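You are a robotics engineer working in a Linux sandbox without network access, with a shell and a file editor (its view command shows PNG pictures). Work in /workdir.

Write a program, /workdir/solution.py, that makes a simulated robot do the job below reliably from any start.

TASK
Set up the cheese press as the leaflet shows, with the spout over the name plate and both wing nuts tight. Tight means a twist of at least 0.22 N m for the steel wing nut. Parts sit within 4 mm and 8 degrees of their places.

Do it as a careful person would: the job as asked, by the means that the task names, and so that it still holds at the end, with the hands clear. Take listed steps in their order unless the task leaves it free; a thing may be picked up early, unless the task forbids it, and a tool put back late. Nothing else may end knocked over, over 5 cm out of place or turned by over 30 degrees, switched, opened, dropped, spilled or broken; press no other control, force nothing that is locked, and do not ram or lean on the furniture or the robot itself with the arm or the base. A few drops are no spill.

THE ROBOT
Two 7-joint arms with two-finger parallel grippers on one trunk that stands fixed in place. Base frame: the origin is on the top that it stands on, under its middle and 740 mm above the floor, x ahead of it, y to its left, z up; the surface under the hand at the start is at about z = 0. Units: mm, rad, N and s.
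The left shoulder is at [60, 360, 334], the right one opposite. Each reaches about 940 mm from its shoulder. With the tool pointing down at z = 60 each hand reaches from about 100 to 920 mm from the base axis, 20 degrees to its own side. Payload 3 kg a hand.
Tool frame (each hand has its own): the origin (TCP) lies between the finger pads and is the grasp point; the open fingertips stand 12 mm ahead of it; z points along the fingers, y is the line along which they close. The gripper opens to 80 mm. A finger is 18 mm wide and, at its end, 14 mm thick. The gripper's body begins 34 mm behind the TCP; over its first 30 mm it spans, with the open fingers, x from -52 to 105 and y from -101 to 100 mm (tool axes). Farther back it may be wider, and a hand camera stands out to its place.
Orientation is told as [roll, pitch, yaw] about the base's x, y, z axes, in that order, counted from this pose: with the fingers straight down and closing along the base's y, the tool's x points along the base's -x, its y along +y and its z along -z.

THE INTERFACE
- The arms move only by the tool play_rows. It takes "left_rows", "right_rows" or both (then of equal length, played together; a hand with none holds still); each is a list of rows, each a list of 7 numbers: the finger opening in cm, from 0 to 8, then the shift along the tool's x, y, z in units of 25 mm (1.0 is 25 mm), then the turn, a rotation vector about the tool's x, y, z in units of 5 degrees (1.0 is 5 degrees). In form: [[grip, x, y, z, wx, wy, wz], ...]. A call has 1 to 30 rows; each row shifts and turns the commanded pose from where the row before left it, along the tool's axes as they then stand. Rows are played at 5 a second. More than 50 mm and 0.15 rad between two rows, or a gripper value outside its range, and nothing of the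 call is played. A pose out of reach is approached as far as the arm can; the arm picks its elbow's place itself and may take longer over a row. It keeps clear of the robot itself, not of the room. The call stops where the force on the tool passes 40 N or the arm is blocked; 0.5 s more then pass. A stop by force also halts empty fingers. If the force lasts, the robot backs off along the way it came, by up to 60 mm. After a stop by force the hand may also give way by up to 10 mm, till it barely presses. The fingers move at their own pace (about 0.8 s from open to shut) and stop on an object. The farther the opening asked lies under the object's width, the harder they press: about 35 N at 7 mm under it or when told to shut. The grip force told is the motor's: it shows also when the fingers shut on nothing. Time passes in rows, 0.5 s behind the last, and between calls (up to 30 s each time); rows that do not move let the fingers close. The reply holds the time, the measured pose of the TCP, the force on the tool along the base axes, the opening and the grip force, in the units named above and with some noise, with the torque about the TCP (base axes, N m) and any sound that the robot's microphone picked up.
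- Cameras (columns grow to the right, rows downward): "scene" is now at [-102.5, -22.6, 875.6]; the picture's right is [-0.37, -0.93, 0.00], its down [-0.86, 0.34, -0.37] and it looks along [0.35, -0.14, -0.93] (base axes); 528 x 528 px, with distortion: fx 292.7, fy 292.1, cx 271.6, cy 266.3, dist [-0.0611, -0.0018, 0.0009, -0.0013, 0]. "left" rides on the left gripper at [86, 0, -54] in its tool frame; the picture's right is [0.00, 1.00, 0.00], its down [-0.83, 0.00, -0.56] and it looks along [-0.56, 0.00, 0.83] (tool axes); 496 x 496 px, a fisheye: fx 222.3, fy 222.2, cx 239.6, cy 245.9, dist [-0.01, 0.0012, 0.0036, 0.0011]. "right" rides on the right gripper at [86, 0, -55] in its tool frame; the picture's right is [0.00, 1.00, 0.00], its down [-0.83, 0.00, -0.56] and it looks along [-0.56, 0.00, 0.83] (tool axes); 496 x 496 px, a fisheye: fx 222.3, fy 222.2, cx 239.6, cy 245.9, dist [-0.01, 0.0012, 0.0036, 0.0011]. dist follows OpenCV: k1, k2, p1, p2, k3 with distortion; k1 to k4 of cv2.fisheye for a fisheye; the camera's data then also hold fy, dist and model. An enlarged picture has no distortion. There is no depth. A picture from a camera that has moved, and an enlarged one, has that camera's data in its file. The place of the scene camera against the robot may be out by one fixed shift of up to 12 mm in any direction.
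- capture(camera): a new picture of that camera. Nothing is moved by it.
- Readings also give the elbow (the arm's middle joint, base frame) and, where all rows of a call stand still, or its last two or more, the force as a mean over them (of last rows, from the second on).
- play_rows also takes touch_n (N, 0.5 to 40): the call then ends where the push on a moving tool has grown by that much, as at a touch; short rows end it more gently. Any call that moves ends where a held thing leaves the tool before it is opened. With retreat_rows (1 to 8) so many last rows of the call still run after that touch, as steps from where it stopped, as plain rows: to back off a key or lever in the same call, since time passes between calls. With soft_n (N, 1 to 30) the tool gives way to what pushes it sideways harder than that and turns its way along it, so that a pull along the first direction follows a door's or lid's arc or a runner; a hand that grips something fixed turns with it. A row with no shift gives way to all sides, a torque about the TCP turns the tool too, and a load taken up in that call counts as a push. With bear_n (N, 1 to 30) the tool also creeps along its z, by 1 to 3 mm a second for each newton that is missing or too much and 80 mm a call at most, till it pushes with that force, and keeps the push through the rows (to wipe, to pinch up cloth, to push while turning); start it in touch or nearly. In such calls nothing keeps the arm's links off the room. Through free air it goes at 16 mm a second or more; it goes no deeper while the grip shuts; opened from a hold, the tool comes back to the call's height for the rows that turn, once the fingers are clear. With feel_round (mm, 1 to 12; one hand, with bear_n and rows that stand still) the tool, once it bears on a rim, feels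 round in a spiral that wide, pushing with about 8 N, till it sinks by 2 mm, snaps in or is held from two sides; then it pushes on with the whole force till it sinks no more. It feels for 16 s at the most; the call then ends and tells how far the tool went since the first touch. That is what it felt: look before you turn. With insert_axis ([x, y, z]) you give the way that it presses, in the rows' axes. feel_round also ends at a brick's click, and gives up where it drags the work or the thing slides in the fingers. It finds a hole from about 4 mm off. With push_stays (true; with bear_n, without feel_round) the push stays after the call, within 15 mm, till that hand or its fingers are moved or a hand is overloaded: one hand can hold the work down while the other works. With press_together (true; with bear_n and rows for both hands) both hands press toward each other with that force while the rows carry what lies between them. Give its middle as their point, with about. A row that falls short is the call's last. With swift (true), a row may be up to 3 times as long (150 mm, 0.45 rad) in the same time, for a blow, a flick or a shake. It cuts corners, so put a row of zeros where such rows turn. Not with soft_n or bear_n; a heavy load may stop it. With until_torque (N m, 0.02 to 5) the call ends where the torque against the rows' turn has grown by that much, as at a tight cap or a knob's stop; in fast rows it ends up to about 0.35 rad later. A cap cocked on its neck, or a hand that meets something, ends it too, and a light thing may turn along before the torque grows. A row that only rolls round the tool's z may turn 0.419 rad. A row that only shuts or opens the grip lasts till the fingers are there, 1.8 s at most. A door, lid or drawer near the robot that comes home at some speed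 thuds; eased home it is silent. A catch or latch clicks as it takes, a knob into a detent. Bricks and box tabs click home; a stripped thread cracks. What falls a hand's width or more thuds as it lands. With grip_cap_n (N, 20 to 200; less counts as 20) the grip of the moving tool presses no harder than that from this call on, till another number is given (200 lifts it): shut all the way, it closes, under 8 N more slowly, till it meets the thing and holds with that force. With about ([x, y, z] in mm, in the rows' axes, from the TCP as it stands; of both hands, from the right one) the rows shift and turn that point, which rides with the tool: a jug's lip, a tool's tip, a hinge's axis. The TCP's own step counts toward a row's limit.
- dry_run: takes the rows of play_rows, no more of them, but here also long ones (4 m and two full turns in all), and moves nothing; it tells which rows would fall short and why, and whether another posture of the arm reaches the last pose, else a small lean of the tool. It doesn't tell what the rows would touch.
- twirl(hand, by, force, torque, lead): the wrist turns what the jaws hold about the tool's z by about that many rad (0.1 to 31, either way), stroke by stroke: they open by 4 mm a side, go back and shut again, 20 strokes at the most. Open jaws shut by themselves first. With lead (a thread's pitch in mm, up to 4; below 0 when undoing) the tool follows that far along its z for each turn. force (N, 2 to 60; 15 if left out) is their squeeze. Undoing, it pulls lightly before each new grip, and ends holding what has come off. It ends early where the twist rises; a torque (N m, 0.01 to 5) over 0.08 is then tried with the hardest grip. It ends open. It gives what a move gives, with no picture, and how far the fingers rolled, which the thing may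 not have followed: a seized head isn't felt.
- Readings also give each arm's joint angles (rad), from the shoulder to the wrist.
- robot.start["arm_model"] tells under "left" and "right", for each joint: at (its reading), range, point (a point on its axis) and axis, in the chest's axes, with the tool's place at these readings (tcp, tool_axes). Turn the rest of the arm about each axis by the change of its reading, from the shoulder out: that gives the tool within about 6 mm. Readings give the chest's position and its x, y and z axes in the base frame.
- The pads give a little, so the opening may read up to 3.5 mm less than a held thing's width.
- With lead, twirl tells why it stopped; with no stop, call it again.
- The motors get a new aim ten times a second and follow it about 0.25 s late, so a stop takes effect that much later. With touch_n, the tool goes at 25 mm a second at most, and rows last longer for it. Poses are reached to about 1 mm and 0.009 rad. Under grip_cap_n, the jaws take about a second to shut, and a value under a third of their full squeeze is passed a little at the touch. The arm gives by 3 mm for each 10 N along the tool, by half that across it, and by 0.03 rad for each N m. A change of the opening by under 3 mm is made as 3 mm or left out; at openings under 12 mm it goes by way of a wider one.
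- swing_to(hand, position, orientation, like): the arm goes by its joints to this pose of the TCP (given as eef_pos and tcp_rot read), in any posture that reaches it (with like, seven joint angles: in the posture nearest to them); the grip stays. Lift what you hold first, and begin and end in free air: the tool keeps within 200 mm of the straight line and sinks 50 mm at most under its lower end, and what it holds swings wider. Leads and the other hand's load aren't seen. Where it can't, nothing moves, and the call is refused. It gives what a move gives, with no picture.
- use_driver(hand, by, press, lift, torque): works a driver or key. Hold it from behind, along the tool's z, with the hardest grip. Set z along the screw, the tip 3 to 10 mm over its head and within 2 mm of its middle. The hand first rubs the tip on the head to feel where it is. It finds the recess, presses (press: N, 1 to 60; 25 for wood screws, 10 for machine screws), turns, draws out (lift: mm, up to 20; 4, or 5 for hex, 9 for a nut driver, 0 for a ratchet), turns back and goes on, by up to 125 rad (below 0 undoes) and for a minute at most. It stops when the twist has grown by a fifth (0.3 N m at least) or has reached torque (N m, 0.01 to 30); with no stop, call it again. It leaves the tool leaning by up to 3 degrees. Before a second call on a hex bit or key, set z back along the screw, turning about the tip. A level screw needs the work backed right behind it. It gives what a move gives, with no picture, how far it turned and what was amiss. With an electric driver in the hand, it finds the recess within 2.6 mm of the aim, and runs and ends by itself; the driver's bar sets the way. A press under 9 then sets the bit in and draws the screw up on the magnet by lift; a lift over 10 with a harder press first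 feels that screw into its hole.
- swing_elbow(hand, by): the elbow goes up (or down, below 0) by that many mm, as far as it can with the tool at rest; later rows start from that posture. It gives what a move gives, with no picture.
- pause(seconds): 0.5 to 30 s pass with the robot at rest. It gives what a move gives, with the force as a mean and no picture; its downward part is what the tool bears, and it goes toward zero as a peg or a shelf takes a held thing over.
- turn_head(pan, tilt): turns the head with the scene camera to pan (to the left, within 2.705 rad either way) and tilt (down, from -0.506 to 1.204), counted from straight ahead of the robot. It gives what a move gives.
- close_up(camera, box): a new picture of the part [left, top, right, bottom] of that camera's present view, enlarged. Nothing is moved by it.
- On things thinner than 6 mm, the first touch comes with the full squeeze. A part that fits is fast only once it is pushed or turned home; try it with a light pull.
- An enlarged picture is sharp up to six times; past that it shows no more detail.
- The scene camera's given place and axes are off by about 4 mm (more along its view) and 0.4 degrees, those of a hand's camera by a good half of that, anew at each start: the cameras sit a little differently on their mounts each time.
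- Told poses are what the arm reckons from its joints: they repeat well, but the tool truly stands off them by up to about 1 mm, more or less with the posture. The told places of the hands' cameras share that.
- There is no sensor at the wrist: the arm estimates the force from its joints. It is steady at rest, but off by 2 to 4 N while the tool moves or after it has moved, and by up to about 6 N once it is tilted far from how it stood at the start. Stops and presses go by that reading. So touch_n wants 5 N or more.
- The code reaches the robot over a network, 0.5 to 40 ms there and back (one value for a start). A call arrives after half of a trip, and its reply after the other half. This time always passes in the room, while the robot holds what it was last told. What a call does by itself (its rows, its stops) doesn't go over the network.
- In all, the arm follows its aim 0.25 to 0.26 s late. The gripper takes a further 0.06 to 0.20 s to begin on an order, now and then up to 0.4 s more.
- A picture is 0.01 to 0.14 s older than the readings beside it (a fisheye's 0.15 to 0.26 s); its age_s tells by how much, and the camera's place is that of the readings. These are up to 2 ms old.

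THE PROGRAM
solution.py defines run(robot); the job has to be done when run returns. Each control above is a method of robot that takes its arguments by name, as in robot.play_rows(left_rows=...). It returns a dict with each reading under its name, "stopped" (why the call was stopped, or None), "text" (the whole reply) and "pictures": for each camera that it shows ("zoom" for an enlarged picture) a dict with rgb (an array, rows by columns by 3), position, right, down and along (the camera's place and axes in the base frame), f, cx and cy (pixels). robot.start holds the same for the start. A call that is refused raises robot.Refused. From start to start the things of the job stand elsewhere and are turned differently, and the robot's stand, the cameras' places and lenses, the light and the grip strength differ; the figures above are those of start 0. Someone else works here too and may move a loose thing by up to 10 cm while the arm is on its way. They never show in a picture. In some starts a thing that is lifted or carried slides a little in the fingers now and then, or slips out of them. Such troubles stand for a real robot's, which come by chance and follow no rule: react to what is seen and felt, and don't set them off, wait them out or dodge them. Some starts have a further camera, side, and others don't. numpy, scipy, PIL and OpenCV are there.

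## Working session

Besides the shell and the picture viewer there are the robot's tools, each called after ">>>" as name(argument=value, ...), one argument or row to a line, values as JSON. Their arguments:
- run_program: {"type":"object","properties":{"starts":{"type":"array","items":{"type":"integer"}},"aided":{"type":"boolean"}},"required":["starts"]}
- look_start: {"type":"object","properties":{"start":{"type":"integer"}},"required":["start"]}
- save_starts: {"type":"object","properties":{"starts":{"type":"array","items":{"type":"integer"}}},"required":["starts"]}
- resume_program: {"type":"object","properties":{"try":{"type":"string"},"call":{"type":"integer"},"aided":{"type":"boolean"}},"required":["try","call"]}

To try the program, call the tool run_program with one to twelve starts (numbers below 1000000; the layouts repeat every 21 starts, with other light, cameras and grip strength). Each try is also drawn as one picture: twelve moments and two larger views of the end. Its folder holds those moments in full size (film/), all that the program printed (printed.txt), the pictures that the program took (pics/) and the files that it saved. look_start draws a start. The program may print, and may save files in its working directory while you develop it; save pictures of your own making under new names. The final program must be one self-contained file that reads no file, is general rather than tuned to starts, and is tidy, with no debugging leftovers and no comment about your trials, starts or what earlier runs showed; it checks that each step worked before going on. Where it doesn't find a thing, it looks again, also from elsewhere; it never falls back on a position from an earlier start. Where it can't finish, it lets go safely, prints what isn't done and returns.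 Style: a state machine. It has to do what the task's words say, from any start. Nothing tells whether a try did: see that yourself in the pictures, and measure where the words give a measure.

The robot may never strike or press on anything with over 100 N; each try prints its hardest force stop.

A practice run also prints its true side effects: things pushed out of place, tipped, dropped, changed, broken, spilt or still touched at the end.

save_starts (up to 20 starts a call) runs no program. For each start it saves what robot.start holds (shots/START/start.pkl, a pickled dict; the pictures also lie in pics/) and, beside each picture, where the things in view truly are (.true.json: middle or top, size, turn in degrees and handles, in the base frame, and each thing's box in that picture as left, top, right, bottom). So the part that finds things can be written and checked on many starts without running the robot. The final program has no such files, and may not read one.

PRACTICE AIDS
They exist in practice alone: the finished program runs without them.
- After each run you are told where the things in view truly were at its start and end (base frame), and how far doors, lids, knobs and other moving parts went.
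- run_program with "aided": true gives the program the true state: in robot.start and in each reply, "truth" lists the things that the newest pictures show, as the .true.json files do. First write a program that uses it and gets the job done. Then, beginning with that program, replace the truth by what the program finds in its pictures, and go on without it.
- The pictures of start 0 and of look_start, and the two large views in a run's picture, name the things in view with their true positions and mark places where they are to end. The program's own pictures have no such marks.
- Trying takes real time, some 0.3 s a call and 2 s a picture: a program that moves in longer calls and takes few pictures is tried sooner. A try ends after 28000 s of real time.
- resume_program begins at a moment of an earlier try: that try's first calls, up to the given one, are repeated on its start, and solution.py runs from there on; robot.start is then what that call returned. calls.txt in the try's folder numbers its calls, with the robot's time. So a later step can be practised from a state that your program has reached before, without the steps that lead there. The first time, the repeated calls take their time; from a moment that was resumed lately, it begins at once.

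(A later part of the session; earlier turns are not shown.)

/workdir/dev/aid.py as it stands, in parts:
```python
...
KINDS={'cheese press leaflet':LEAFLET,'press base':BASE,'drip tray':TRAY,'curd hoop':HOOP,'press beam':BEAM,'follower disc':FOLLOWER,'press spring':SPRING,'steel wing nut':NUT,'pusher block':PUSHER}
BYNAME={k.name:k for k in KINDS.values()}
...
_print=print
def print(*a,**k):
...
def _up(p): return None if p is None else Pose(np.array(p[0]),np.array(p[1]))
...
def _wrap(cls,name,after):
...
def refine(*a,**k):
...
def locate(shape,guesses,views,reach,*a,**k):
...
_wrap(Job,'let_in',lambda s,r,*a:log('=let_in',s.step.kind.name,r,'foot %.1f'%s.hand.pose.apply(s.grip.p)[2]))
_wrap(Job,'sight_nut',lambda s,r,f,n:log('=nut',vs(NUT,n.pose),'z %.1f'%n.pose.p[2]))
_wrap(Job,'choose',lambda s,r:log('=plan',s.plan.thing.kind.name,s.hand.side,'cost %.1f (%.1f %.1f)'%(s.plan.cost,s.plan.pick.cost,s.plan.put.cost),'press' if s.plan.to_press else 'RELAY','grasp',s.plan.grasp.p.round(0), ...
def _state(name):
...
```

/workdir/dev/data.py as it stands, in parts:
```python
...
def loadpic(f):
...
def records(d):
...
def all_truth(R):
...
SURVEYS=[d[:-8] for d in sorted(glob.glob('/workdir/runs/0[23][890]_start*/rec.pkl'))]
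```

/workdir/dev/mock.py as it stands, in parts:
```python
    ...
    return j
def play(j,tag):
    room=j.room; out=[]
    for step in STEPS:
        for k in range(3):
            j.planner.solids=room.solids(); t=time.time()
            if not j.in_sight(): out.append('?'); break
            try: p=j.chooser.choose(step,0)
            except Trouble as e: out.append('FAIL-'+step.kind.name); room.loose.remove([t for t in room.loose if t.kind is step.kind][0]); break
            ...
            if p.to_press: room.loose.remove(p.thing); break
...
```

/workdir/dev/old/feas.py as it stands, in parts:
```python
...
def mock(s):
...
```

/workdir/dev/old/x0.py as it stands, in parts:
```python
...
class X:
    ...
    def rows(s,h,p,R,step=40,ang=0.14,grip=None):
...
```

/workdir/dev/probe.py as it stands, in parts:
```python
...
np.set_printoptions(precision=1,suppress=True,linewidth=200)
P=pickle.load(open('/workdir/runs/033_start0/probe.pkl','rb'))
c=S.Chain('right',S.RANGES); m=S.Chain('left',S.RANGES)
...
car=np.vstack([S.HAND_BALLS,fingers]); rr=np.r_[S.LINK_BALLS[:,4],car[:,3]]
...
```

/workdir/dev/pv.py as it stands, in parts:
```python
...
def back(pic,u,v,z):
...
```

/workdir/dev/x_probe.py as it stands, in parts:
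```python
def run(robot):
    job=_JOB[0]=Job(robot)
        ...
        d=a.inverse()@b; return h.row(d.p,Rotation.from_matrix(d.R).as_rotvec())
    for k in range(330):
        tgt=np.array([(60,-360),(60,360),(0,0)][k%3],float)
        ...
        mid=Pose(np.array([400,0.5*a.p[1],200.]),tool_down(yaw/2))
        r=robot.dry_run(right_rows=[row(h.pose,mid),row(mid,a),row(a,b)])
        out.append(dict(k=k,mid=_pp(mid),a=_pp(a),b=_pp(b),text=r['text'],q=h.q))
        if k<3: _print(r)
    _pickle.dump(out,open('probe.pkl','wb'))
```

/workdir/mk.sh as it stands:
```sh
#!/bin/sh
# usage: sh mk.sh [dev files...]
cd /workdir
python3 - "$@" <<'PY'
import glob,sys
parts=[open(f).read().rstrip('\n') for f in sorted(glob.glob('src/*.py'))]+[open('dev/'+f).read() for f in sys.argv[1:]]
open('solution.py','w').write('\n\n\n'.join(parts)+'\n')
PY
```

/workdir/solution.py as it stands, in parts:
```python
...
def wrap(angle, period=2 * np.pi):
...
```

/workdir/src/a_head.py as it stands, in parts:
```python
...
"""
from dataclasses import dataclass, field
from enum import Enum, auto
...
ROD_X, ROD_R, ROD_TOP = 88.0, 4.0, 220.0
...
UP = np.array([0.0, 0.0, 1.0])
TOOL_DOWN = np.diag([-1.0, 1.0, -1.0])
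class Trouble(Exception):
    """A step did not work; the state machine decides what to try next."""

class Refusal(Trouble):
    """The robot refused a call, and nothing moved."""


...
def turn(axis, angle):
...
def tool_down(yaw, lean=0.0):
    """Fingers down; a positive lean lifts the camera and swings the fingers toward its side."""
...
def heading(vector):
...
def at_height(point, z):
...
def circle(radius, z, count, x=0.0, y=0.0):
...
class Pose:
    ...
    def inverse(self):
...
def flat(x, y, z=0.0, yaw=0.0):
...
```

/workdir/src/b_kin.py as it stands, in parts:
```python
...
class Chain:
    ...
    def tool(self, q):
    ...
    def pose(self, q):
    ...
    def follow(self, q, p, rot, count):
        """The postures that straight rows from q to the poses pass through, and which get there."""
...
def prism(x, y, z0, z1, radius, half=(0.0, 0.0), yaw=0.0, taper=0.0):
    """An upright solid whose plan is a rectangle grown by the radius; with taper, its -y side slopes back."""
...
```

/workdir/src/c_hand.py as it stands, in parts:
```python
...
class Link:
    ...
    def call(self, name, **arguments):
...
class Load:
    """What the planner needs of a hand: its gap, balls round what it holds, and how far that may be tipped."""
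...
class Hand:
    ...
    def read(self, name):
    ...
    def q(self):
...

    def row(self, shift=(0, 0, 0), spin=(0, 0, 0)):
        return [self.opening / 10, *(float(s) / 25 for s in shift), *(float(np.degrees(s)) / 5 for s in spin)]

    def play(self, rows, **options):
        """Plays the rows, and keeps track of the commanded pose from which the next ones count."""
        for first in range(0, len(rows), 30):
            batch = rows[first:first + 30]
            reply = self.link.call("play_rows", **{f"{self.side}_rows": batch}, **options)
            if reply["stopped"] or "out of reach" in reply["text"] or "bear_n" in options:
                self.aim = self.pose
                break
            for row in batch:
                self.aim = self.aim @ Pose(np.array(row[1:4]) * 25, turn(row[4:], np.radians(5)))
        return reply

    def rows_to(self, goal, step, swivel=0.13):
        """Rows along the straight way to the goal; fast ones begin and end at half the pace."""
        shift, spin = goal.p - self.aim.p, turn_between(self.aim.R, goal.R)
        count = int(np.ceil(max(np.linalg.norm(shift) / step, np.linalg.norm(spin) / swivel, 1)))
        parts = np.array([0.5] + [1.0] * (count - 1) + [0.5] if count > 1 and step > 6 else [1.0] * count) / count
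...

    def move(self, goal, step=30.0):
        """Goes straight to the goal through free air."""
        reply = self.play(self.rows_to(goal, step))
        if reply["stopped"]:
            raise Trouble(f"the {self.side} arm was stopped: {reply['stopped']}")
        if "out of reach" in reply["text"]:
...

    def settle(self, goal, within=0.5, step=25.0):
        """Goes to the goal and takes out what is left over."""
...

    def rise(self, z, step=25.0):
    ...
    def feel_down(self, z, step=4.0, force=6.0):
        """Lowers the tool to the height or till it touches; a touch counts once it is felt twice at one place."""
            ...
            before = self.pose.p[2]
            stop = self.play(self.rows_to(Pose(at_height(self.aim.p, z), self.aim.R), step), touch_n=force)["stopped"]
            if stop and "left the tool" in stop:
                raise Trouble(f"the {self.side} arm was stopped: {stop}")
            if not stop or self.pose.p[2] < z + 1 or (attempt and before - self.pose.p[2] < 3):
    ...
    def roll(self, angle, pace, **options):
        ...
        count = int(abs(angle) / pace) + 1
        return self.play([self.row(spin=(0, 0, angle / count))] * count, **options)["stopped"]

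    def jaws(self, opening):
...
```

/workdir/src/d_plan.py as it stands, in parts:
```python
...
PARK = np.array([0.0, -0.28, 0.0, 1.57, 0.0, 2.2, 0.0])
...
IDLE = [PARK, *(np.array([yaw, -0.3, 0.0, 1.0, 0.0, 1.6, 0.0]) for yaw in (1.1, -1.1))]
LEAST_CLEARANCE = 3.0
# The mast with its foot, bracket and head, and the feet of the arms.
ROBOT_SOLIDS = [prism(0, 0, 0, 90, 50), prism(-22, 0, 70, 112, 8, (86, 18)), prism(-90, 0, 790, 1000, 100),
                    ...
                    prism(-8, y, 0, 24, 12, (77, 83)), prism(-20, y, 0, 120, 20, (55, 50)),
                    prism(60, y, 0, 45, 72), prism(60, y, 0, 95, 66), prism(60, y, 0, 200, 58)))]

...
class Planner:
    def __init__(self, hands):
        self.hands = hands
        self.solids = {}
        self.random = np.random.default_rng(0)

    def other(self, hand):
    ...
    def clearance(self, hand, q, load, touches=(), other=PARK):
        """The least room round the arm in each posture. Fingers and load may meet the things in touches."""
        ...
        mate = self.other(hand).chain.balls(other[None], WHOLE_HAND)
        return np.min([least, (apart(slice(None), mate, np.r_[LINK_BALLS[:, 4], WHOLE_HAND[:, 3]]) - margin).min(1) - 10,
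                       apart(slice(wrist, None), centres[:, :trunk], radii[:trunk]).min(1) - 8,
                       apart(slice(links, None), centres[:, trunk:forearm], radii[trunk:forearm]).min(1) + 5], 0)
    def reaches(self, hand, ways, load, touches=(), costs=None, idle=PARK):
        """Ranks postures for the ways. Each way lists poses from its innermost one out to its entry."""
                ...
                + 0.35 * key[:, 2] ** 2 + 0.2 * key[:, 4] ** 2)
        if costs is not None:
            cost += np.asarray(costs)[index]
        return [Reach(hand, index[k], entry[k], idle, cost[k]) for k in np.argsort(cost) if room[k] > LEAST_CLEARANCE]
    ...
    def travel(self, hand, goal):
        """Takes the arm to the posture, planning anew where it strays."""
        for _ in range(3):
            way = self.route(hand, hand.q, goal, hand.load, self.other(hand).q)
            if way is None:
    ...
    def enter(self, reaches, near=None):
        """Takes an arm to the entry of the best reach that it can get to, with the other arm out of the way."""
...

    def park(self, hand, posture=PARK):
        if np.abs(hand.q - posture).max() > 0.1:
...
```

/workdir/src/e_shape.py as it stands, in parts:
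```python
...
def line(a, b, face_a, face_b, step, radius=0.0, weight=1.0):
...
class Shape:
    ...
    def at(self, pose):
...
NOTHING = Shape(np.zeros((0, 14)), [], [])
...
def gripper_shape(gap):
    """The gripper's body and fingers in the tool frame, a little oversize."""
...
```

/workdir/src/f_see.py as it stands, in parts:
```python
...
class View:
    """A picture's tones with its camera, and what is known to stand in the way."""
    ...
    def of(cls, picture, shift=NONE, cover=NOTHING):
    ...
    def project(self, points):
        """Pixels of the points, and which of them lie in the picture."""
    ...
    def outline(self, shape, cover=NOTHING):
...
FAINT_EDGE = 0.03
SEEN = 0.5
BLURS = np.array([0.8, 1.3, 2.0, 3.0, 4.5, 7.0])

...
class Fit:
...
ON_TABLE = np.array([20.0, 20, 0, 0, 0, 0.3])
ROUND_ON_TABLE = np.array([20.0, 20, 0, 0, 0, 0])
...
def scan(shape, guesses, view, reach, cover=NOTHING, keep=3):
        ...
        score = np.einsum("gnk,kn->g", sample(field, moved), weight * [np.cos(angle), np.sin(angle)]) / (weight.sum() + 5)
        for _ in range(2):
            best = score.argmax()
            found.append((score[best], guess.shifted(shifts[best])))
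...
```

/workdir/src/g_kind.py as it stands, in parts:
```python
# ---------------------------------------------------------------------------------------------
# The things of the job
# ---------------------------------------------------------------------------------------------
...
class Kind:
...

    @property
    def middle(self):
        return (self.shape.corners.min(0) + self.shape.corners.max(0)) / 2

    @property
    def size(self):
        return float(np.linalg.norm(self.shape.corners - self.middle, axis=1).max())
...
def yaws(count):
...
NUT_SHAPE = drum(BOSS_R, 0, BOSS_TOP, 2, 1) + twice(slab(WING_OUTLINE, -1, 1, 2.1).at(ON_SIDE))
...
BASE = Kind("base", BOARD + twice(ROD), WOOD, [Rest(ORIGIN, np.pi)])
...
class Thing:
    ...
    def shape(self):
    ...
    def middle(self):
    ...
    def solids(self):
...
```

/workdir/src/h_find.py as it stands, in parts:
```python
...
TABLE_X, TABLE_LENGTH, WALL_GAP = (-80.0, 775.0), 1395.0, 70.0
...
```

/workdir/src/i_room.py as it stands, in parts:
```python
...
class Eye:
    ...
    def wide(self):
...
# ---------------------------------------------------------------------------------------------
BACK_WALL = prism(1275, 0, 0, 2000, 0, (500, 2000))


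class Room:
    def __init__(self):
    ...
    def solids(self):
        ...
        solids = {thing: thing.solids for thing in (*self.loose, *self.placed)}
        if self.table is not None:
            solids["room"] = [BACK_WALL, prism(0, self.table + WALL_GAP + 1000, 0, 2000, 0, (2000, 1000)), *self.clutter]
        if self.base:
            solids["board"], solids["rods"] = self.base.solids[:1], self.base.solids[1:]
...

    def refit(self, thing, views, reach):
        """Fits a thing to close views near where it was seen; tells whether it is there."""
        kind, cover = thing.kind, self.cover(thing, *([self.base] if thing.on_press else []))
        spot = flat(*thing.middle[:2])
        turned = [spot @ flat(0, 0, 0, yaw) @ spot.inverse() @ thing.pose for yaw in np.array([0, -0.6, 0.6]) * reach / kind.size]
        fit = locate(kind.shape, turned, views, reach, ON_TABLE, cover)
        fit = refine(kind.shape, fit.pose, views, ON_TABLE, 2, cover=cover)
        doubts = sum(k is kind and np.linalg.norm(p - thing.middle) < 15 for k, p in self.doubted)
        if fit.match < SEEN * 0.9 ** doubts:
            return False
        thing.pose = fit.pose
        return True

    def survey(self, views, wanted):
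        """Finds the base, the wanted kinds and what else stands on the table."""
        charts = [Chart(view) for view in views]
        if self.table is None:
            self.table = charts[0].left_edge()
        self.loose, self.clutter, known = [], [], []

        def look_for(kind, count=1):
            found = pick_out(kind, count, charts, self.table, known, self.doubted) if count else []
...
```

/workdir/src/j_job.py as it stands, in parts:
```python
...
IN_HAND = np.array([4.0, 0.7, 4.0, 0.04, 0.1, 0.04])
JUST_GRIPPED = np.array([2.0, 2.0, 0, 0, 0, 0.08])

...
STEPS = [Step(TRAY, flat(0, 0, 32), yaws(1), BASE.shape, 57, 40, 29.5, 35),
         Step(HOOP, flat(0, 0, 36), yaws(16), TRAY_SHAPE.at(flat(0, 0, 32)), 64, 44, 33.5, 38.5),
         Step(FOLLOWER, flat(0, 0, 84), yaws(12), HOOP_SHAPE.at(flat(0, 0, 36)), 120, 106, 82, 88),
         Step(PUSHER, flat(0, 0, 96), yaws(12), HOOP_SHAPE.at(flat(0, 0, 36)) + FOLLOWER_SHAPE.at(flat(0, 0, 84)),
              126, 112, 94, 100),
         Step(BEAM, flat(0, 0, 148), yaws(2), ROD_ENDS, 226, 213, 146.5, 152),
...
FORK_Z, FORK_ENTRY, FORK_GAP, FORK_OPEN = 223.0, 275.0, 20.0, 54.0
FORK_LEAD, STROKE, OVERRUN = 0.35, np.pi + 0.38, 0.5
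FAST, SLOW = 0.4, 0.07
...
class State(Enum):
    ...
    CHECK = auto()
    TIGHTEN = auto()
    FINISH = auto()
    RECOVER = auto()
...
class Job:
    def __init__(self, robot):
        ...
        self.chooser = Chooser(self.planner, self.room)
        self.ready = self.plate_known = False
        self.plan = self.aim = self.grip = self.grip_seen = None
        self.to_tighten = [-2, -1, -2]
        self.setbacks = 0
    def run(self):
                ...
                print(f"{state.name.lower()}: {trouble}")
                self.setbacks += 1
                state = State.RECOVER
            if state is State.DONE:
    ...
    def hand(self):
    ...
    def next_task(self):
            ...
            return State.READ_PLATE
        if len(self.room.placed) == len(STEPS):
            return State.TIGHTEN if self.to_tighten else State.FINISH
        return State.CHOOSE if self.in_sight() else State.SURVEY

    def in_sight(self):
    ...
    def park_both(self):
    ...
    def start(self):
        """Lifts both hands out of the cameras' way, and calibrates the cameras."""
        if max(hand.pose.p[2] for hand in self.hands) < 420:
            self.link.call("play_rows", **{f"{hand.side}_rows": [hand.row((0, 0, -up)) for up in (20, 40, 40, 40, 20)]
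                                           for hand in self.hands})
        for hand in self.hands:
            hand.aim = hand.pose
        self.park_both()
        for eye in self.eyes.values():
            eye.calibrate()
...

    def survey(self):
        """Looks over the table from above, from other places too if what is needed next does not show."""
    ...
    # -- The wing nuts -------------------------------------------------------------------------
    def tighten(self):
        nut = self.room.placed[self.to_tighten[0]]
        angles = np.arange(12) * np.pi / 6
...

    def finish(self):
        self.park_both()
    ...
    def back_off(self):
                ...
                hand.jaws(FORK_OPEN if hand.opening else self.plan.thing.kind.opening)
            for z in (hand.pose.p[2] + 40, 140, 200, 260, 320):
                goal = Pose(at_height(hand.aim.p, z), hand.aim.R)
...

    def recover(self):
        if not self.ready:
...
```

```bash
cd /workdir && cat dev/vis.py; cat > dev/rv.py <<'E'
# recorded views of whole runs
import sys,glob,os,pickle; sys.path[:0]=['/workdir','/workdir/dev']; os.chdir('/workdir')
for _f in sorted(glob.glob('/workdir/src/*.py'))+['dev/aid.py']: exec(compile(open(_f).read(),_f,'exec'))
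log=lambda *a:None
from data import loadpic,records
def view_of(r):
    h=r['cam']; R=r['readings']; pose=Pose(np.array(R[h+'_eef_pos']),Rotation.from_euler('xyz',R[h+'_tcp_rot']).as_matrix()@TOOL_DOWN)
    sh=np.array(r['snap']['shift'][h=='right']); p=loadpic(r['file'])
    v=View.of(p,pose.R@sh,gripper_shape(R[h+'_finger_gap']).at(pose)); v.rgb=p['rgb']; v.tool=pose; return v
def held_of(r):
    g=_up(r['snap']['poses']['grip'])
    return NOTHING if g is None else BYNAME[r['snap']['plan']['thing'][0]].shape.at(view_of(r).tool@g)
def true_of(r,name):
    T=[t for t in r['truth'] or [] if KINDS.get(t['name']) is BYNAME[name]]; return T
def draw(v,shapes,cover=NOTHING,scale=2,crop=None):
    im=cv2.resize(v.rgb[...,::-1].copy(),None,fx=scale,fy=scale,interpolation=cv2.INTER_CUBIC)
    for s,c in zip(shapes,((0,0,255),(255,0,0),(0,255,0))):
        for p in v.project(v.outline(s,cover)[0])[0]: cv2.circle(im,tuple(((p+.5)*scale-.5).round().astype(int).tolist()),1,c,-1)
    return im if crop is None else im[crop[1]*scale:crop[3]*scale,crop[0]*scale:crop[2]*scale]
E
cat > /tmp/t.py <<'E'
exec(open('/workdir/dev/rv.py').read())
R=records('runs/031_start35'); S=[r for r in R if r['tag']=='seat' and not r['snap']['placed']]
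print([(r['call'],r['zoom']) for r in S])
T=BASE.shape.at(flat(336,162,0,np.radians(-104)))
W=[r for r in S if not r['zoom']]
cv2.imwrite('/tmp/m.png',np.hstack([draw(view_of(r),[T],held_of(r),3,c) for r,c in zip(W,((120,150,370,370),(60,80,420,300)))]))
E
python3 /tmp/t.py
```

```text
import sys,time; sys.path[:0]=['/workdir','/workdir/dev']
import glob as _g
for _f in sorted(_g.glob('/workdir/src/[a-h]_*.py')): exec(compile(open(_f).read(),_f,'exec'))
import os; os.chdir('/workdir')
from data import *; from mont import montage
np.set_printoptions(precision=2,suppress=True,linewidth=200)
def tool_of(r):
    s=r['cam']; d=r['readings']
    return Pose(np.array(d[s+'_eef_pos'],float),Rotation.from_euler('xyz',d[s+'_tcp_rot']).as_matrix()@TOOL_DOWN),float(d[s+'_finger_gap'])
def view_of(r,shift=np.zeros(3),cover=True):
    T,g=tool_of(r); p=loadpic(r['file']); v=View.of(p,T.R@shift,gripper_shape(g).at(T) if cover else NOTHING); v.rgb=p['rgb']; v.tool=T; v.gap=g; return v
def draw(v,shapes,scale=1,cover=None,crop=None):
    im=cv2.resize(v.rgb[...,::-1],None,fx=scale,fy=scale,interpolation=cv2.INTER_CUBIC); allp=[]
    for s,c in zip(shapes,[(0,255,0),(0,0,255),(255,255,0),(255,0,255)]*9):
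        o=v.outline(s,cover or NOTHING); px=(v.project(o[0])[0]+.5)*scale-.5; allp.append(px)
        for q in px: cv2.circle(im,(int(q[0]*16),int(q[1]*16)),12,c,-1,cv2.LINE_AA,4)
    if crop:
        a=np.vstack(allp); c=(a.min(0)+a.max(0))/2 if len(a) else np.array(im.shape[1::-1])/2; h=int((a.max(0)-a.min(0)).max()*.62+8) if len(a) else 200
        im=cv2.resize(cv2.getRectSubPix(im,(2*h,2*h),tuple(map(float,c))),(crop,crop),interpolation=cv2.INTER_AREA)
    return im
[(62, False), (63, True), (67, False), (68, True)]
```

View /tmp/m.png

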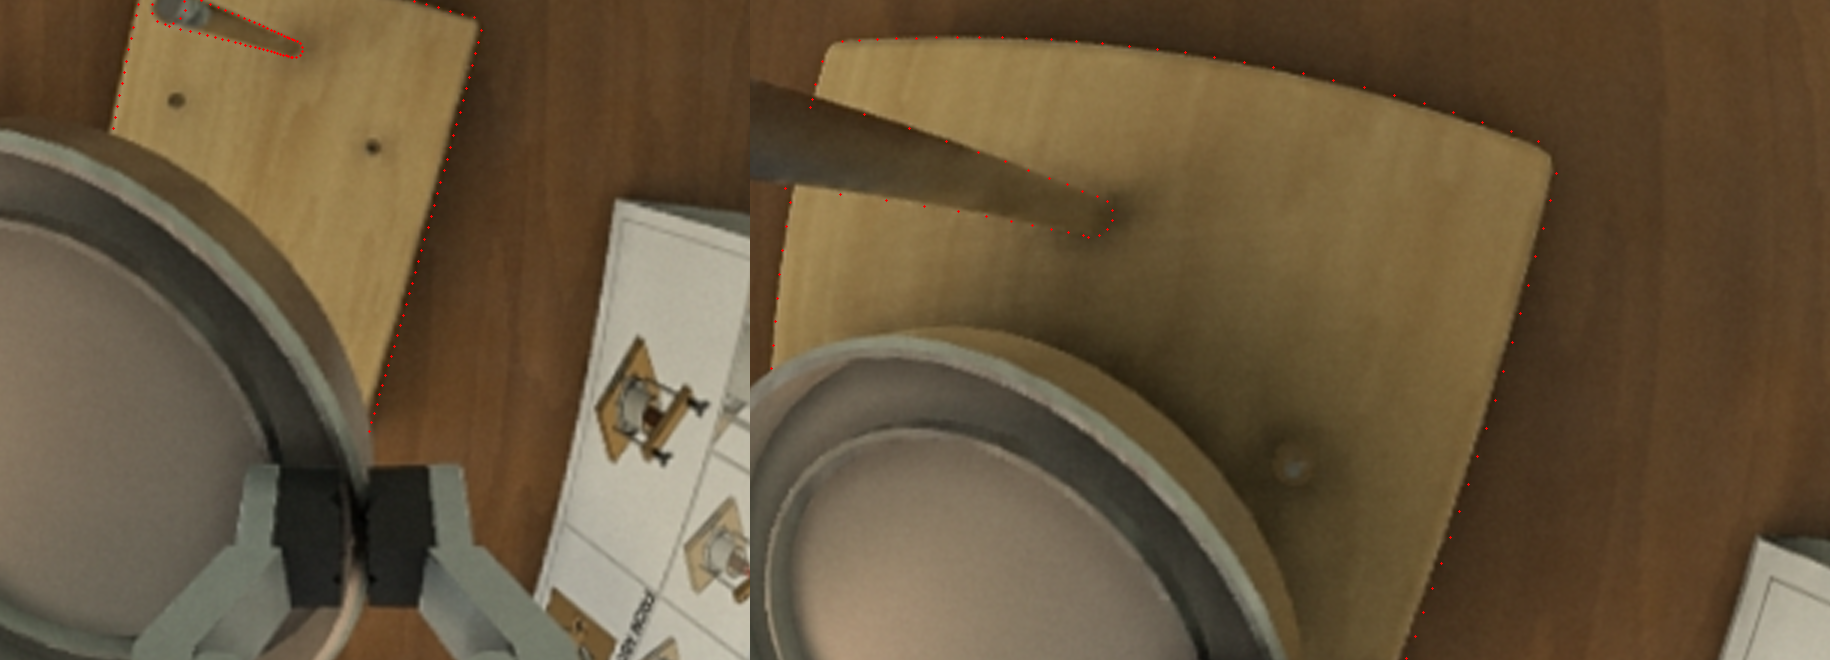

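```bash
cd /workdir && cat > dev/ed.py <<'E'
def sub(f,a,b,n=1):
    p='/workdir/src/'+f if '/' not in f else '/workdir/'+f; s=open(p).read()
    assert s.count(a)>=1,(f,a[:70]); assert n!=1 or s.count(a)==1,(f,'many',a[:70])
    open(p,'w').write(s.replace(a,b))
def between(f,a,b,new):
    p='/workdir/src/'+f if '/' not in f else '/workdir/'+f; s=open(p).read()
    assert s.count(a)==1,(f,a,s.count(a)); i=s.index(a); j=s.index(b,i+1)
    open(p,'w').write(s[:i]+new+s[j:])
E
cat > /tmp/e.py <<'E'
exec(open('/workdir/dev/ed.py').read())
# room
sub('i_room.py','''BACK_WALL = prism(1275, 0, 0, 2000, 0, (500, 2000))
''','''BACK_WALL = prism(1275, 0, 0, 2000, 0, (500, 2000))
WALL_SHELF = prism(1160, 0, 520, 2000, 0, (500, 2000))
UNSURVEYED = prism(400, 0, 0, 270, 0, (250, 2000))
''')
sub('i_room.py','''        if self.table is not None:
            solids["room"] = [BACK_WALL, prism(0, self.table + WALL_GAP + 1000, 0, 2000, 0, (2000, 1000)), *self.clutter]
''','''        rest = UNSURVEYED if self.table is None else prism(0, self.table + WALL_GAP + 1000, 0, 2000, 0, (2000, 1000))
        solids["room"] = [BACK_WALL, WALL_SHELF, rest, *self.clutter]
''')
between('i_room.py','    def refit(','    def survey(','''    def refit(self, thing, views, reach):
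        """Fits a thing to close views near where it was seen, in its other rests too; tells whether it is there."""
        kind, cover = thing.kind, self.cover(thing, *([self.base] if thing.on_press else []))
        spot = flat(*thing.middle[:2])

        def fit_near(guesses):
            freedom = ROUND_ON_TABLE if kind.is_round and abs(guesses[0].R[2, 2]) > 0.99 else ON_TABLE
            rough = locate(kind.shape, guesses if freedom[5] else guesses[:1], views, reach, freedom, cover)
            return refine(kind.shape, rough.pose, views, freedom, 2, cover=cover)

        fit = fit_near([spot @ flat(0, 0, 0, yaw * reach / kind.size) @ spot.inverse() @ thing.pose for yaw in (0, -0.6, 0.6)])
        for rest in kind.rests if fit.match < SURE and not thing.on_press else ():
            other = fit_near([spot @ spin @ rest.pose for spin in yaws(int(kind.size))])
            fit = other if other.match > fit.match + 0.05 else fit
        doubts = sum(k is kind and np.linalg.norm(p - thing.middle) < 15 for k, p in self.doubted)
        if fit.match < SEEN * 0.9 ** doubts:
            return False
        thing.pose = fit.pose
        return True

''')
sub('f_see.py','SEEN = 0.5\n','SEEN, SURE = 0.5, 0.68\n')
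sub('g_kind.py','''    @property
    def size(self):''','''    @property
    def is_round(self):
        return not self.rests[0].period

    @property
    def size(self):''')
# keep-out
sub('d_plan.py','''# The mast with its foot, bracket and head, and the feet of the arms.''','''# The mast with its foot, bracket and head, and the feet of the arms with the room that the robot keeps round them.''')
sub('d_plan.py','''prism(60, y, 0, 45, 72), prism(60, y, 0, 95, 66), prism(60, y, 0, 200, 58)))]''','''prism(60, y, 0, 150, 101), prism(60, y, 0, 185, 85)))]''')
sub('d_plan.py','- margin).min(1) - 10,','- margin).min(1) - 16,')
sub('d_plan.py','radii[:trunk]).min(1) - 8,','radii[:trunk]).min(1) - 13,')
sub('d_plan.py','''        self.solids = {}
''','''        self.solids = {}
        self.shunned = []
''')
sub('d_plan.py','''        if costs is not None:
''','''        for posture in (posture for own, posture in self.shunned if own is hand):
            cost += 12 * np.exp(-8 * ((path - posture) ** 2).sum(2)).max(1)
        if costs is not None:
''')
sub('d_plan.py','''    def park(self, hand''','''    def headroom(self, hand):
        """How far the hand should go straight up to get clear of all round it."""
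        rises = np.arange(0, 281, 20.0)
        goals = hand.pose.p + rises[:, None] * UP
        path = hand.chain.follow(hand.q[None], goals[-1:], hand.pose.R[None], len(rises) - 1)[0][0]
        there = np.logical_and.accumulate(np.linalg.norm(hand.chain.tool(path)[0] - goals, axis=1) < 2)
        room = self.clearance(hand, path, hand.load, other=self.other(hand).q)
        return rises[(np.minimum(room, 25) + 0.2 * np.minimum(rises, 80) - 0.01 * rises - 1e3 * ~there).argmax()]

    def park(self, hand''')
sub('a_head.py','''class Refusal(Trouble):''','''class Hindered(Trouble):
    """An arm was stopped, or fell short of its aim."""

    def __init__(self, hand, why):
        super().__init__(f"the {hand.side} arm was hindered: {why}")
        self.hand = hand


class Refusal(Trouble):''')
between('c_hand.py','    def play(','    def rows_to(','''    def play(self, rows, **options):
        """Plays the rows, and keeps track of the commanded pose from which the next ones count; tells of a stop."""
        for first in range(0, len(rows), 30):
            batch = rows[first:first + 30]
            reply = self.link.call("play_rows", **{f"{self.side}_rows": batch}, **options)
            if reply["stopped"]:
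                self.aim = self.pose
                return reply["stopped"]
            if "out of reach" in reply["text"]:
                self.aim = self.pose
                raise Hindered(self, "it fell short of its aim")
            for row in batch:
                self.aim = self.aim @ Pose(np.array(row[1:4]) * 25, turn(row[4:], np.radians(5)))
        return None

''')
between('c_hand.py','''        reply = self.play(self.rows_to(goal, step))''','    def settle(','''        if stop := self.play(self.rows_to(goal, step)):
            raise Hindered(self, stop)

''')
sub('c_hand.py','''touch_n=force)["stopped"]
            if stop and "left the tool" in stop:
                raise Trouble(f"the {self.side} arm was stopped: {stop}")''','''touch_n=force)
            if stop and "left the tool" in stop:
                raise Hindered(self, stop)''')
sub('c_hand.py','''* count, **options)["stopped"]''','''* count, **options)''')
sub('c_hand.py','''            raise Trouble(f"the {self.side} arm was stopped: {reply['stopped']}")''','''            raise Hindered(self, reply["stopped"])''')
sub('c_hand.py','''        for _ in range(3):
            off, twist''','''        for _ in range(2):
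            off, twist''')
sub('c_hand.py','''    def row(self,''','''    @property
    def squeeze(self):
        return float(self.read("grasp_force"))

    def row(self,''')
# fork
between('j_job.py','FORK_LEAD, STROKE, OVERRUN','''# ---------------------------------------------------------------------------------------------
# The job''','''FORK_LEAD, FORK_PLAY = 0.35, 0.38
STROKE = np.pi + FORK_PLAY
FAST, SLOW = 0.4, 0.07
NUT_SEAT, NUT_PITCH = 202.0, 1.25
SNUG, TIGHT = 0.45, 0.55


class Fork:
    """A hand over a rod. Its roll counts clockwise from the yaw at which its strokes begin."""

    def __init__(self, hand, nut, yaw):
        self.hand, self.nut, self.yaw = hand, nut, yaw

    @staticmethod
    def way(centre, yaw):
        return [*(Pose(at_height(centre, FORK_Z), tool_down(yaw - roll)) for roll in np.linspace(STROKE + 0.1, 0, 4)),
                Pose(at_height(centre, FORK_ENTRY), tool_down(yaw))]

    @property
    def roll(self):
        return (self.yaw - heading(-self.hand.aim.R[:, 0]) + 1) % (2 * np.pi) - 1

    def roll_to(self, roll, pace, **options):
        """Tells whether the twist stopped the hand."""
        stop = self.hand.roll(roll - self.roll, pace, **options)
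        if stop and "torque" not in stop and "left the tool" not in stop:
            raise Hindered(self.hand, stop)
        return stop is not None and "torque" in stop

    def centre_up(self, z):
        self.hand.settle(Pose(at_height(self.nut.pose.p, z), tool_down(self.yaw - self.roll)), 0.8)

    def stroke(self, pace, torque):
        """Turns the nut by up to half a turn; gives the angle, and whether the wings held the jaws back."""
        start = (self.yaw - self.nut.pose.yaw + FORK_LEAD + 0.1) % np.pi - 0.1
        self.roll_to(max(start, 0), FAST)
        self.centre_up(FORK_Z)
        self.hand.jaws(FORK_GAP)
        held = self.roll_to(STROKE, pace, until_torque=torque) and self.hand.squeeze > 4
        angle = self.roll - start - FORK_PLAY
        self.hand.jaws(FORK_OPEN)
        self.nut.pose = self.nut.pose @ flat(0, 0, -max(angle, 0) * NUT_PITCH / (2 * np.pi), -max(angle, 0))
        return angle, held

    def run_down(self, z):
        for _ in range(20):
            if self.nut.pose.p[2] < z + NUT_PITCH / 4 or self.stroke(FAST, 2 * SNUG)[1]:
                return

    def tighten(self):
        """Slow strokes till the nut stops the hand twice at one place, the second time under a harder twist."""
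        self.run_down(NUT_SEAT + 2.3)
        snug = False
        for _ in range(20):
            angle, held = self.stroke(SLOW, TIGHT if snug else SNUG)
            if snug and held and abs(angle) < 0.15:
                return
            snug = held
        raise Trouble("the wing nut does not get tight")


''')
sub('j_job.py','''    TIGHTEN = auto()
''','''    RUN_DOWN = auto()
    TIGHTEN = auto()
''')
sub('j_job.py','''        self.ready = self.plate_known = False''','''        self.ready = self.plate_known = self.run_in = False''')
sub('j_job.py','self.to_tighten = [-2, -1, -2]','self.to_tighten = [-1, -2, -1]')
sub('j_job.py','''                self.setbacks += 1
                state = State.RECOVER''','''                if isinstance(trouble, Hindered):
                    self.planner.shunned.append((trouble.hand, trouble.hand.q))
                self.setbacks += 1
                state = State.RECOVER''')
sub('j_job.py','''        if len(self.room.placed) == len(STEPS):
            return State.TIGHTEN if self.to_tighten else State.FINISH
        return State.CHOOSE if self.in_sight() else State.SURVEY
''','''        if len(self.room.placed) < len(STEPS):
            return State.CHOOSE if self.in_sight() else State.SURVEY
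        if not self.run_in:
            return State.RUN_DOWN
        return State.TIGHTEN if self.to_tighten else State.FINISH
''')
between('j_job.py','''        if max(hand.pose.p[2] for hand in self.hands) < 420:''','''        self.park_both()
        for eye''','''        for hand in self.hands:
            hand.rise(330)
''')
between('j_job.py','    def tighten(self):\n        nut =','    def finish(','''    def fork_over(self, nut):
        """Brings a hand over the nut, and finds the nut's place, height and turn from two sides."""
        angles = np.arange(12) * np.pi / 6
        ways = [Fork.way(nut.pose.p, yaw) for yaw in angles]
        reach = self.planner.enter([reach for idle in IDLE for hand in self.hands for reach in self.planner.reaches(
            hand, ways, Load(FORK_OPEN), ("rods", *self.room.placed), [5.0 * (idle is not PARK)] * len(ways), idle)])
        fork, eye, views = Fork(reach.hand, nut, angles[reach.index]), self.eyes[reach.hand], []
        fork.hand.jaws(FORK_OPEN)
        fork.centre_up(FORK_ENTRY - 20)
        for roll in (0.0, 2.6):
            fork.roll_to(roll, FAST)
            views += eye.views(eye.wide(), nut.shape, 10)
        best = Fit(nut.pose, 0.0, 0.0)
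        for z in (nut.pose.p[2], *np.arange(NUT_SEAT - 3, ROD_TOP - 5, 3)):
            guesses = [flat(*nut.pose.p[:2], z, yaw) for yaw in np.arange(0, np.pi, 0.2)]
            best = max(best, locate(NUT_SHAPE, guesses, views, 6, ON_ROD), key=lambda fit: fit.match)
            if best.match > SURE:
                break
        if best.match < SEEN:
            raise Trouble("the wing nut is not seen on its rod")
        nut.pose = best.pose
        return fork

    def work(self, fork, strokes):
        fork.centre_up(FORK_ENTRY - 20)
        fork.hand.feel_down(FORK_Z)
        if fork.hand.pose.p[2] > FORK_Z + 2:
            raise Trouble("the fingers do not get round the wing nut")
        strokes()
        fork.hand.rise(FORK_ENTRY)

    def run_down(self):
        """The beam rocks on the pusher, so one nut has to be down on its spring before the other is tightened."""
        fork = self.fork_over(self.room.placed[-2])
        if fork.nut.pose.p[2] > NUT_SEAT + 2.2:
            self.work(fork, lambda: fork.run_down(NUT_SEAT + 0.8))
            self.setbacks += 1
        else:
            fork.hand.rise(FORK_ENTRY)
            self.run_in, self.setbacks = True, 0
        return self.next_task()

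    def tighten(self):
        fork = self.fork_over(self.room.placed[self.to_tighten[0]])
        self.work(fork, fork.tighten)
        self.to_tighten.pop(0)
        self.setbacks = 0
        return self.next_task()

''')
sub('j_job.py','JUST_GRIPPED = ','ON_ROD = np.array([10.0, 10.0, 5.0, 0, 0, 0.3])\nJUST_GRIPPED = ')
between('j_job.py','''            for z in (hand.pose.p[2] + 40, 140''','    def recover(','''            if hand.pose.p[2] < 400:
                with suppress(Hindered):
                    hand.rise(hand.pose.p[2] + self.planner.headroom(hand), 15)

''')
sub('a_head.py','from dataclasses','from contextlib import suppress\nfrom dataclasses')
sub('dev/aid.py',"_wrap(Job,'sight_nut',lambda s,r,f,n:log(","_wrap(Job,'fork_over',lambda s,r,n:log(")
sub('dev/aid.py',"_wrap(Job,'choose'","_wrap(Fork,'stroke',lambda s,r,*a:log('=stroke',a,'%.2f'%r[0],r[1],'z %.1f'%s.nut.pose.p[2]))\n_wrap(Job,'choose'")
E
python3 /tmp/e.py && sh mk.sh aid.py && python3 -c "import solution" && (python3 dev/mock.py 0 2 > /tmp/a.txt & python3 dev/mock.py 1 2 > /tmp/b.txt; wait; cat /tmp/a.txt /tmp/b.txt | sed 's#/[0-9]*s##g')
```

```text
030_start43 [245.  74.] r5 r1 r11 r1 l5 l3 l4 l3 l6 F1 F1
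030_start45 [366. 195.] l10 r1 r1 l3 l4 r4 r4 rRELAY7 l4 lRELAY9 l4 F1 F1
030_start48 [482. 424.] lRELAY11 l2 l1 l1 l1 l4 r3 l5 l4 l4 F1 F1
030_start52 [ 363. -135.] r4 l2 l7 l1 r12 r3 r4 r4 r4 F1 F1
030_start54 [373. 246.] l11 r1 r2 l4 l4 l3 r4 l3 r10 F1 F1
030_start57 [387. 276.] l6 l1 l2 r4 r5 l4 r6 l3 r6 F1 F2
029_start40 [219.  22.] l3 r1 l8 r1 l5 r3 l3 r4 l6 F1 F1
030_start29 [ 284. -100.] r5 l1 r9 l1 r5 l4 l5 r4 rRELAY18 r3 F1 F1
030_start35 [336. 162.] l5 r1 r1 l2 l7 l4 l4 l3 l4 F1 F1
030_start39 [ 234. -178.] l2 l1 r20 l2 l10 r4 r5 r3 r5 F6 F1
028_start23 [323. -91.] r2 l1 r1 l1 r5 r5 r10 l4 r6 F1 F1
028_start25 [ 325. -199.] l3 l2 r9 l1 r11 r4 r3 r4 r15 F1 F1
029_start28 [372.  57.] l3 r2 l1 r1 r4 l3 l4 l3 l3 F1 F1
029_start32 [198. -12.] r4 l1 r8 l1 l4 r3 l4 l8 lRELAY17 l4 F1 F3
029_start34 [286. -72.] l2 l5 r1 l1 r10 r4 FAIL-spring r4 lRELAY8 l5 F1 F1
029_start37 [350. 180.] l6 r1 l2 l3 rRELAY16 r4 r3 r3 l3 l4 F1 F1
030_start26 [368. 265.] l7 r1 r1 l3 l7 l3 r3 l3 l12 F3 F1
030_start30 [ 351. -224.] r4 r3 r3 l1 r5 r4 r4 r6 r8 F1 F1
030_start38 [380. 171.] l3 r1 l1 r1 r9 r3 l3 l3 lRELAY10 r3 F1 F1
```

```bash
cd /workdir && cat > /tmp/t.py <<'E'
exec(open('/workdir/dev/mock.py').read().split("if __name__")[0])
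from data import *
for s in (34,29,32):
  d=[d for d in SURVEYS if d.endswith('start%d'%s)][0]
  print(s,[(t['name'].split()[-1],t['centre'][:2],t['yaw']) for t in all_truth([r for r in records(d) if r['tag'] in('park','tile')])])
E
python3 /tmp/t.py
```

```text
34 [('base', [286.0, -72.0], 2.0), ('tray', [274.0, 159.0], -121.0), ('hoop', [93.0, -212.0], -83.0), ('disc', [458.0, -345.0], -96.0), ('block', [543.0, 102.0], -178.0), ('beam', [197.0, -519.0], 88.0), ('spring', [448.0, -112.0], 137.0), ('spring', [111.0, -460.0], 96.0), ('nut', [240.0, -321.0], -15.0), ('nut', [340.0, -478.0], 60.0)]
29 [('base', [284.0, -100.0], 6.0), ('tray', [162.0, 152.0], 90.0), ('hoop', [366.0, -308.0], -92.0), ('disc', [159.0, -543.0], -42.0), ('block', [549.0, -31.0], 29.0), ('beam', [349.0, -476.0], 15.0), ('spring', [209.0, -266.0], -60.0), ('spring', [258.0, -346.0], -101.0), ('nut', [155.0, -245.0], 98.0), ('nut', [426.0, -592.0], 131.0)]
32 [('base', [198.0, -12.0], 176.0), ('tray', [286.0, 243.0], -22.0), ('hoop', [351.0, -289.0], 21.0), ('disc', [276.0, -513.0], 5.0), ('block', [540.0, 77.0], -47.0), ('beam', [484.0, -162.0], -90.0), ('spring', [296.0, -423.0], -54.0), ('spring', [411.0, -93.0], -124.0), ('nut', [178.0, -283.0], -90.0), ('nut', [255.0, -173.0], -64.0)]
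```

```bash
cd /workdir && python3 - <<'E'
s=open('dev/x_probe.py').read()
i=s.index('    for k in range(330)'); j=s.index('        r=robot.dry_run')
s=s[:i]+'''    for k in range(300):
        ang=rng.uniform(-1.75,-0.1); z=rng.choice([12,25,25,45,80,120,160,190]); lean=rng.choice([0.55,0.8,1.0,1.25])*rng.choice([1,1,-1])
        d=np.array([np.cos(ang),np.sin(ang),0]); yaw=ang+rng.uniform(-0.3,0.3)+(0 if lean>0 else np.pi); R=tool_down(yaw,lean)
        c=at_height((60,360),z); a=Pose(c+d*220,R); b=Pose(c+d*40,R)
        mid=Pose(np.array([400,0.5*a.p[1],200.]),tool_down(wrap(yaw)/2))
'''+s[j:].replace("        if k<3: _print(r)\n","")
open('dev/x_probe.py','w').write(s)
E
python3 -c "
import solution as S,numpy as np
print(S.tool_down(0,0.8)[:,2], S.tool_down(0,0.8)@S.CAMERA)"; sh mk.sh aid.py x_probe.py
```

```text
[-0.72  0.   -0.7 ] [-21.18   0.    99.31]
```

>>> run_program(
  starts=[34],
  aided=true,
)

```text
start 34: the program ran to its end; ended at 17 s after 305 calls; force stops 0; side effects: none; picture: runs/034_start34/film.png
truly, at the start (base frame, mm): press base middle [286.0, -72.0, 110.0], turned 2.0 degrees; drip tray middle [274.0, 159.0, 10.0], turned -121.0 degrees; curd hoop middle [93.0, -212.0, 38.0], turned -83.0 degrees; follower disc middle [458.0, -345.0, 18.0], turned -96.0 degrees; pusher block middle [543.0, 102.0, 26.0], turned -178.0 degrees; press spring middle [448.0, -112.0, 16.0], turned 137.0 degrees; steel wing nut middle [240.0, -321.0, 9.0], turned -15.0 degrees; steel wing nut middle [340.0, -478.0, 9.0], turned 60.0 degrees; cheese press leaflet middle [633.0, -342.0, 133.0], turned -86.0 degrees; canning jar middle [690.0, 280.0, 84.0], turned -76.0 degrees; canning jar middle [620.0, -730.0, 63.0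], turned -104.0 degrees
truly, at the end (base frame, mm): press base middle [286.0, -72.0, 110.0], turned 2.0 degrees; drip tray middle [274.0, 159.0, 10.0], turned -121.0 degrees; curd hoop middle [93.0, -212.0, 38.0], turned -83.0 degrees; follower disc middle [458.0, -345.0, 18.0], turned -96.0 degrees; pusher block middle [543.0, 102.0, 26.0], turned -178.0 degrees; press beam middle [197.0, -519.0, 11.0], turned 88.0 degrees; press spring middle [448.0, -112.0, 16.0], turned 137.0 degrees; steel wing nut middle [240.0, -321.0, 9.0], turned -15.0 degrees; steel wing nut middle [340.0, -478.0, 9.0], turned 60.0 degrees; cheese press leaflet middle [633.0, -342.0, 133.0], turned -86.0 degrees
```

```bash
cd /workdir && cat > /tmp/t.py <<'E'
import sys; sys.path.insert(0,'/workdir/dev')
src=open('/workdir/dev/probe.py').read().split("if __name__")[0]
allD=[]
for run in ('033_start0','034_start34'):
    exec(src.replace('033_start0',run)); allD+=[dict(d,run=run) for d in D]
import cv2
im=np.full((700,1400,3),255,np.uint8)
col=lambda i:(0,0,255) if i>=70 else (255,0,0) if i>=66 else (0,140,0)
pts=[]
for d in allD:
    if "robot's body" not in d['why'] or (d['run'][:3]=='033' and d['k']%3==2): continue
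    b=car[:,:3]@d['R'].T+d['p']; b[:,1]=np.abs(b[:,1])-360; b[:,0]-=60
    rho=np.hypot(b[:,0],b[:,1])-car[:,3]
    if not d['ok']: continue
    m=b[:,2]-car[:,3]<175
    if not m.any(): continue
    i=np.where(m,rho,999).argmin(); u=b[i,:2]/np.hypot(*b[i,:2])*rho[i]
    if rho[i]>130: continue
    pts.append((i+30,rho[i],b[i,2],np.degrees(np.arctan2(b[i,1],b[i,0]))))
    cv2.circle(im,(int(rho[i]*4+50),int(650-b[i,2]*3)),3,col(i+30),-1)
    cv2.circle(im,(int(u[0]*4+850),int(100-u[1]*4)),3,col(i+30),-1)
for r in range(0,140,20): cv2.line(im,(r*4+50,0),(r*4+50,700),(200,200,200)); cv2.putText(im,str(r),(r*4+52,690),0,.5,(0,0,0)); cv2.circle(im,(850,100),r*4,(200,200,200))
for z in range(0,220,20): cv2.putText(im,str(z),(5,650-3*z),0,.5,(0,0,0))
cv2.imwrite('/tmp/m.png',im); print(len(pts),collections.Counter(d['why'][-14:] for d in D))
E
python3 /tmp/t.py
```

```text
218 Counter({"e robot's body": 194, ' the other arm': 53})
```

View /tmp/m.png

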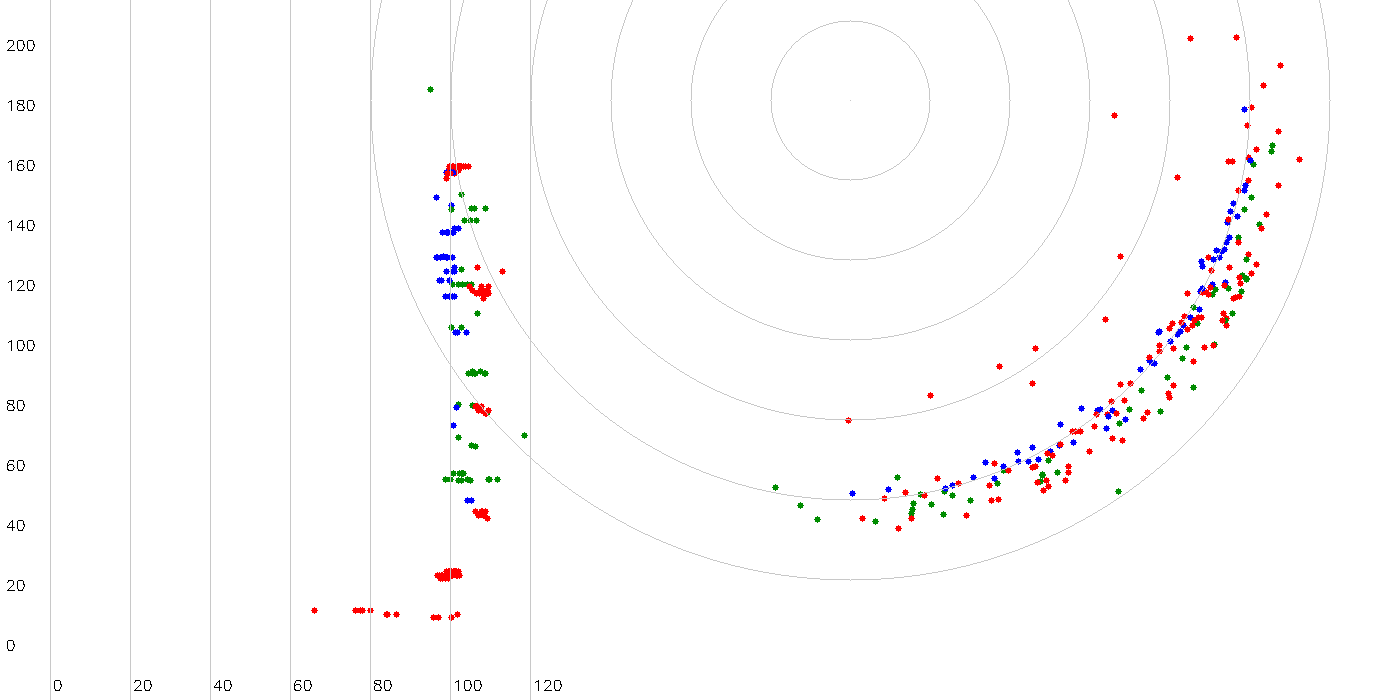

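```bash
cd /workdir && cat > /tmp/e.py <<'E'
exec(open('/workdir/dev/ed.py').read())
sub('d_plan.py','prism(60, y, 0, 150, 101), prism(60, y, 0, 185, 85)))]','prism(60, y, 0, 175, 91), prism(60, y, 50, 145, 100)))]')
E
python3 /tmp/e.py && sh mk.sh aid.py && (python3 dev/mock.py 0 2 > /tmp/a.txt & python3 dev/mock.py 1 2 > /tmp/b.txt; wait; cat /tmp/a.txt /tmp/b.txt | sed 's#/[0-9]*s##g' | grep "RELAY\|FAIL")
```

```text
030_start45 [366. 195.] l10 r1 r1 l3 l4 r4 r4 rRELAY7 l4 lRELAY9 l4 F1 F1
030_start48 [482. 424.] lRELAY11 l2 l1 l1 l1 l4 r3 l5 l4 l4 F1 F1
030_start29 [ 284. -100.] r5 l1 r9 l1 r5 l4 l5 r4 rRELAY18 r3 F1 F1
029_start32 [198. -12.] r4 l1 r8 l1 l4 r3 l4 l8 lRELAY17 l4 F1 F3
029_start34 [286. -72.] l2 l5 r1 l1 r10 r4 FAIL-spring r4 lRELAY7 l5 F1 F1
029_start37 [350. 180.] l6 r1 l2 l3 rRELAY16 r4 r3 r3 l3 l4 F1 F1
030_start38 [380. 171.] l3 r1 l1 r1 r9 r3 l3 l3 lRELAY10 r3 F1 F1
```

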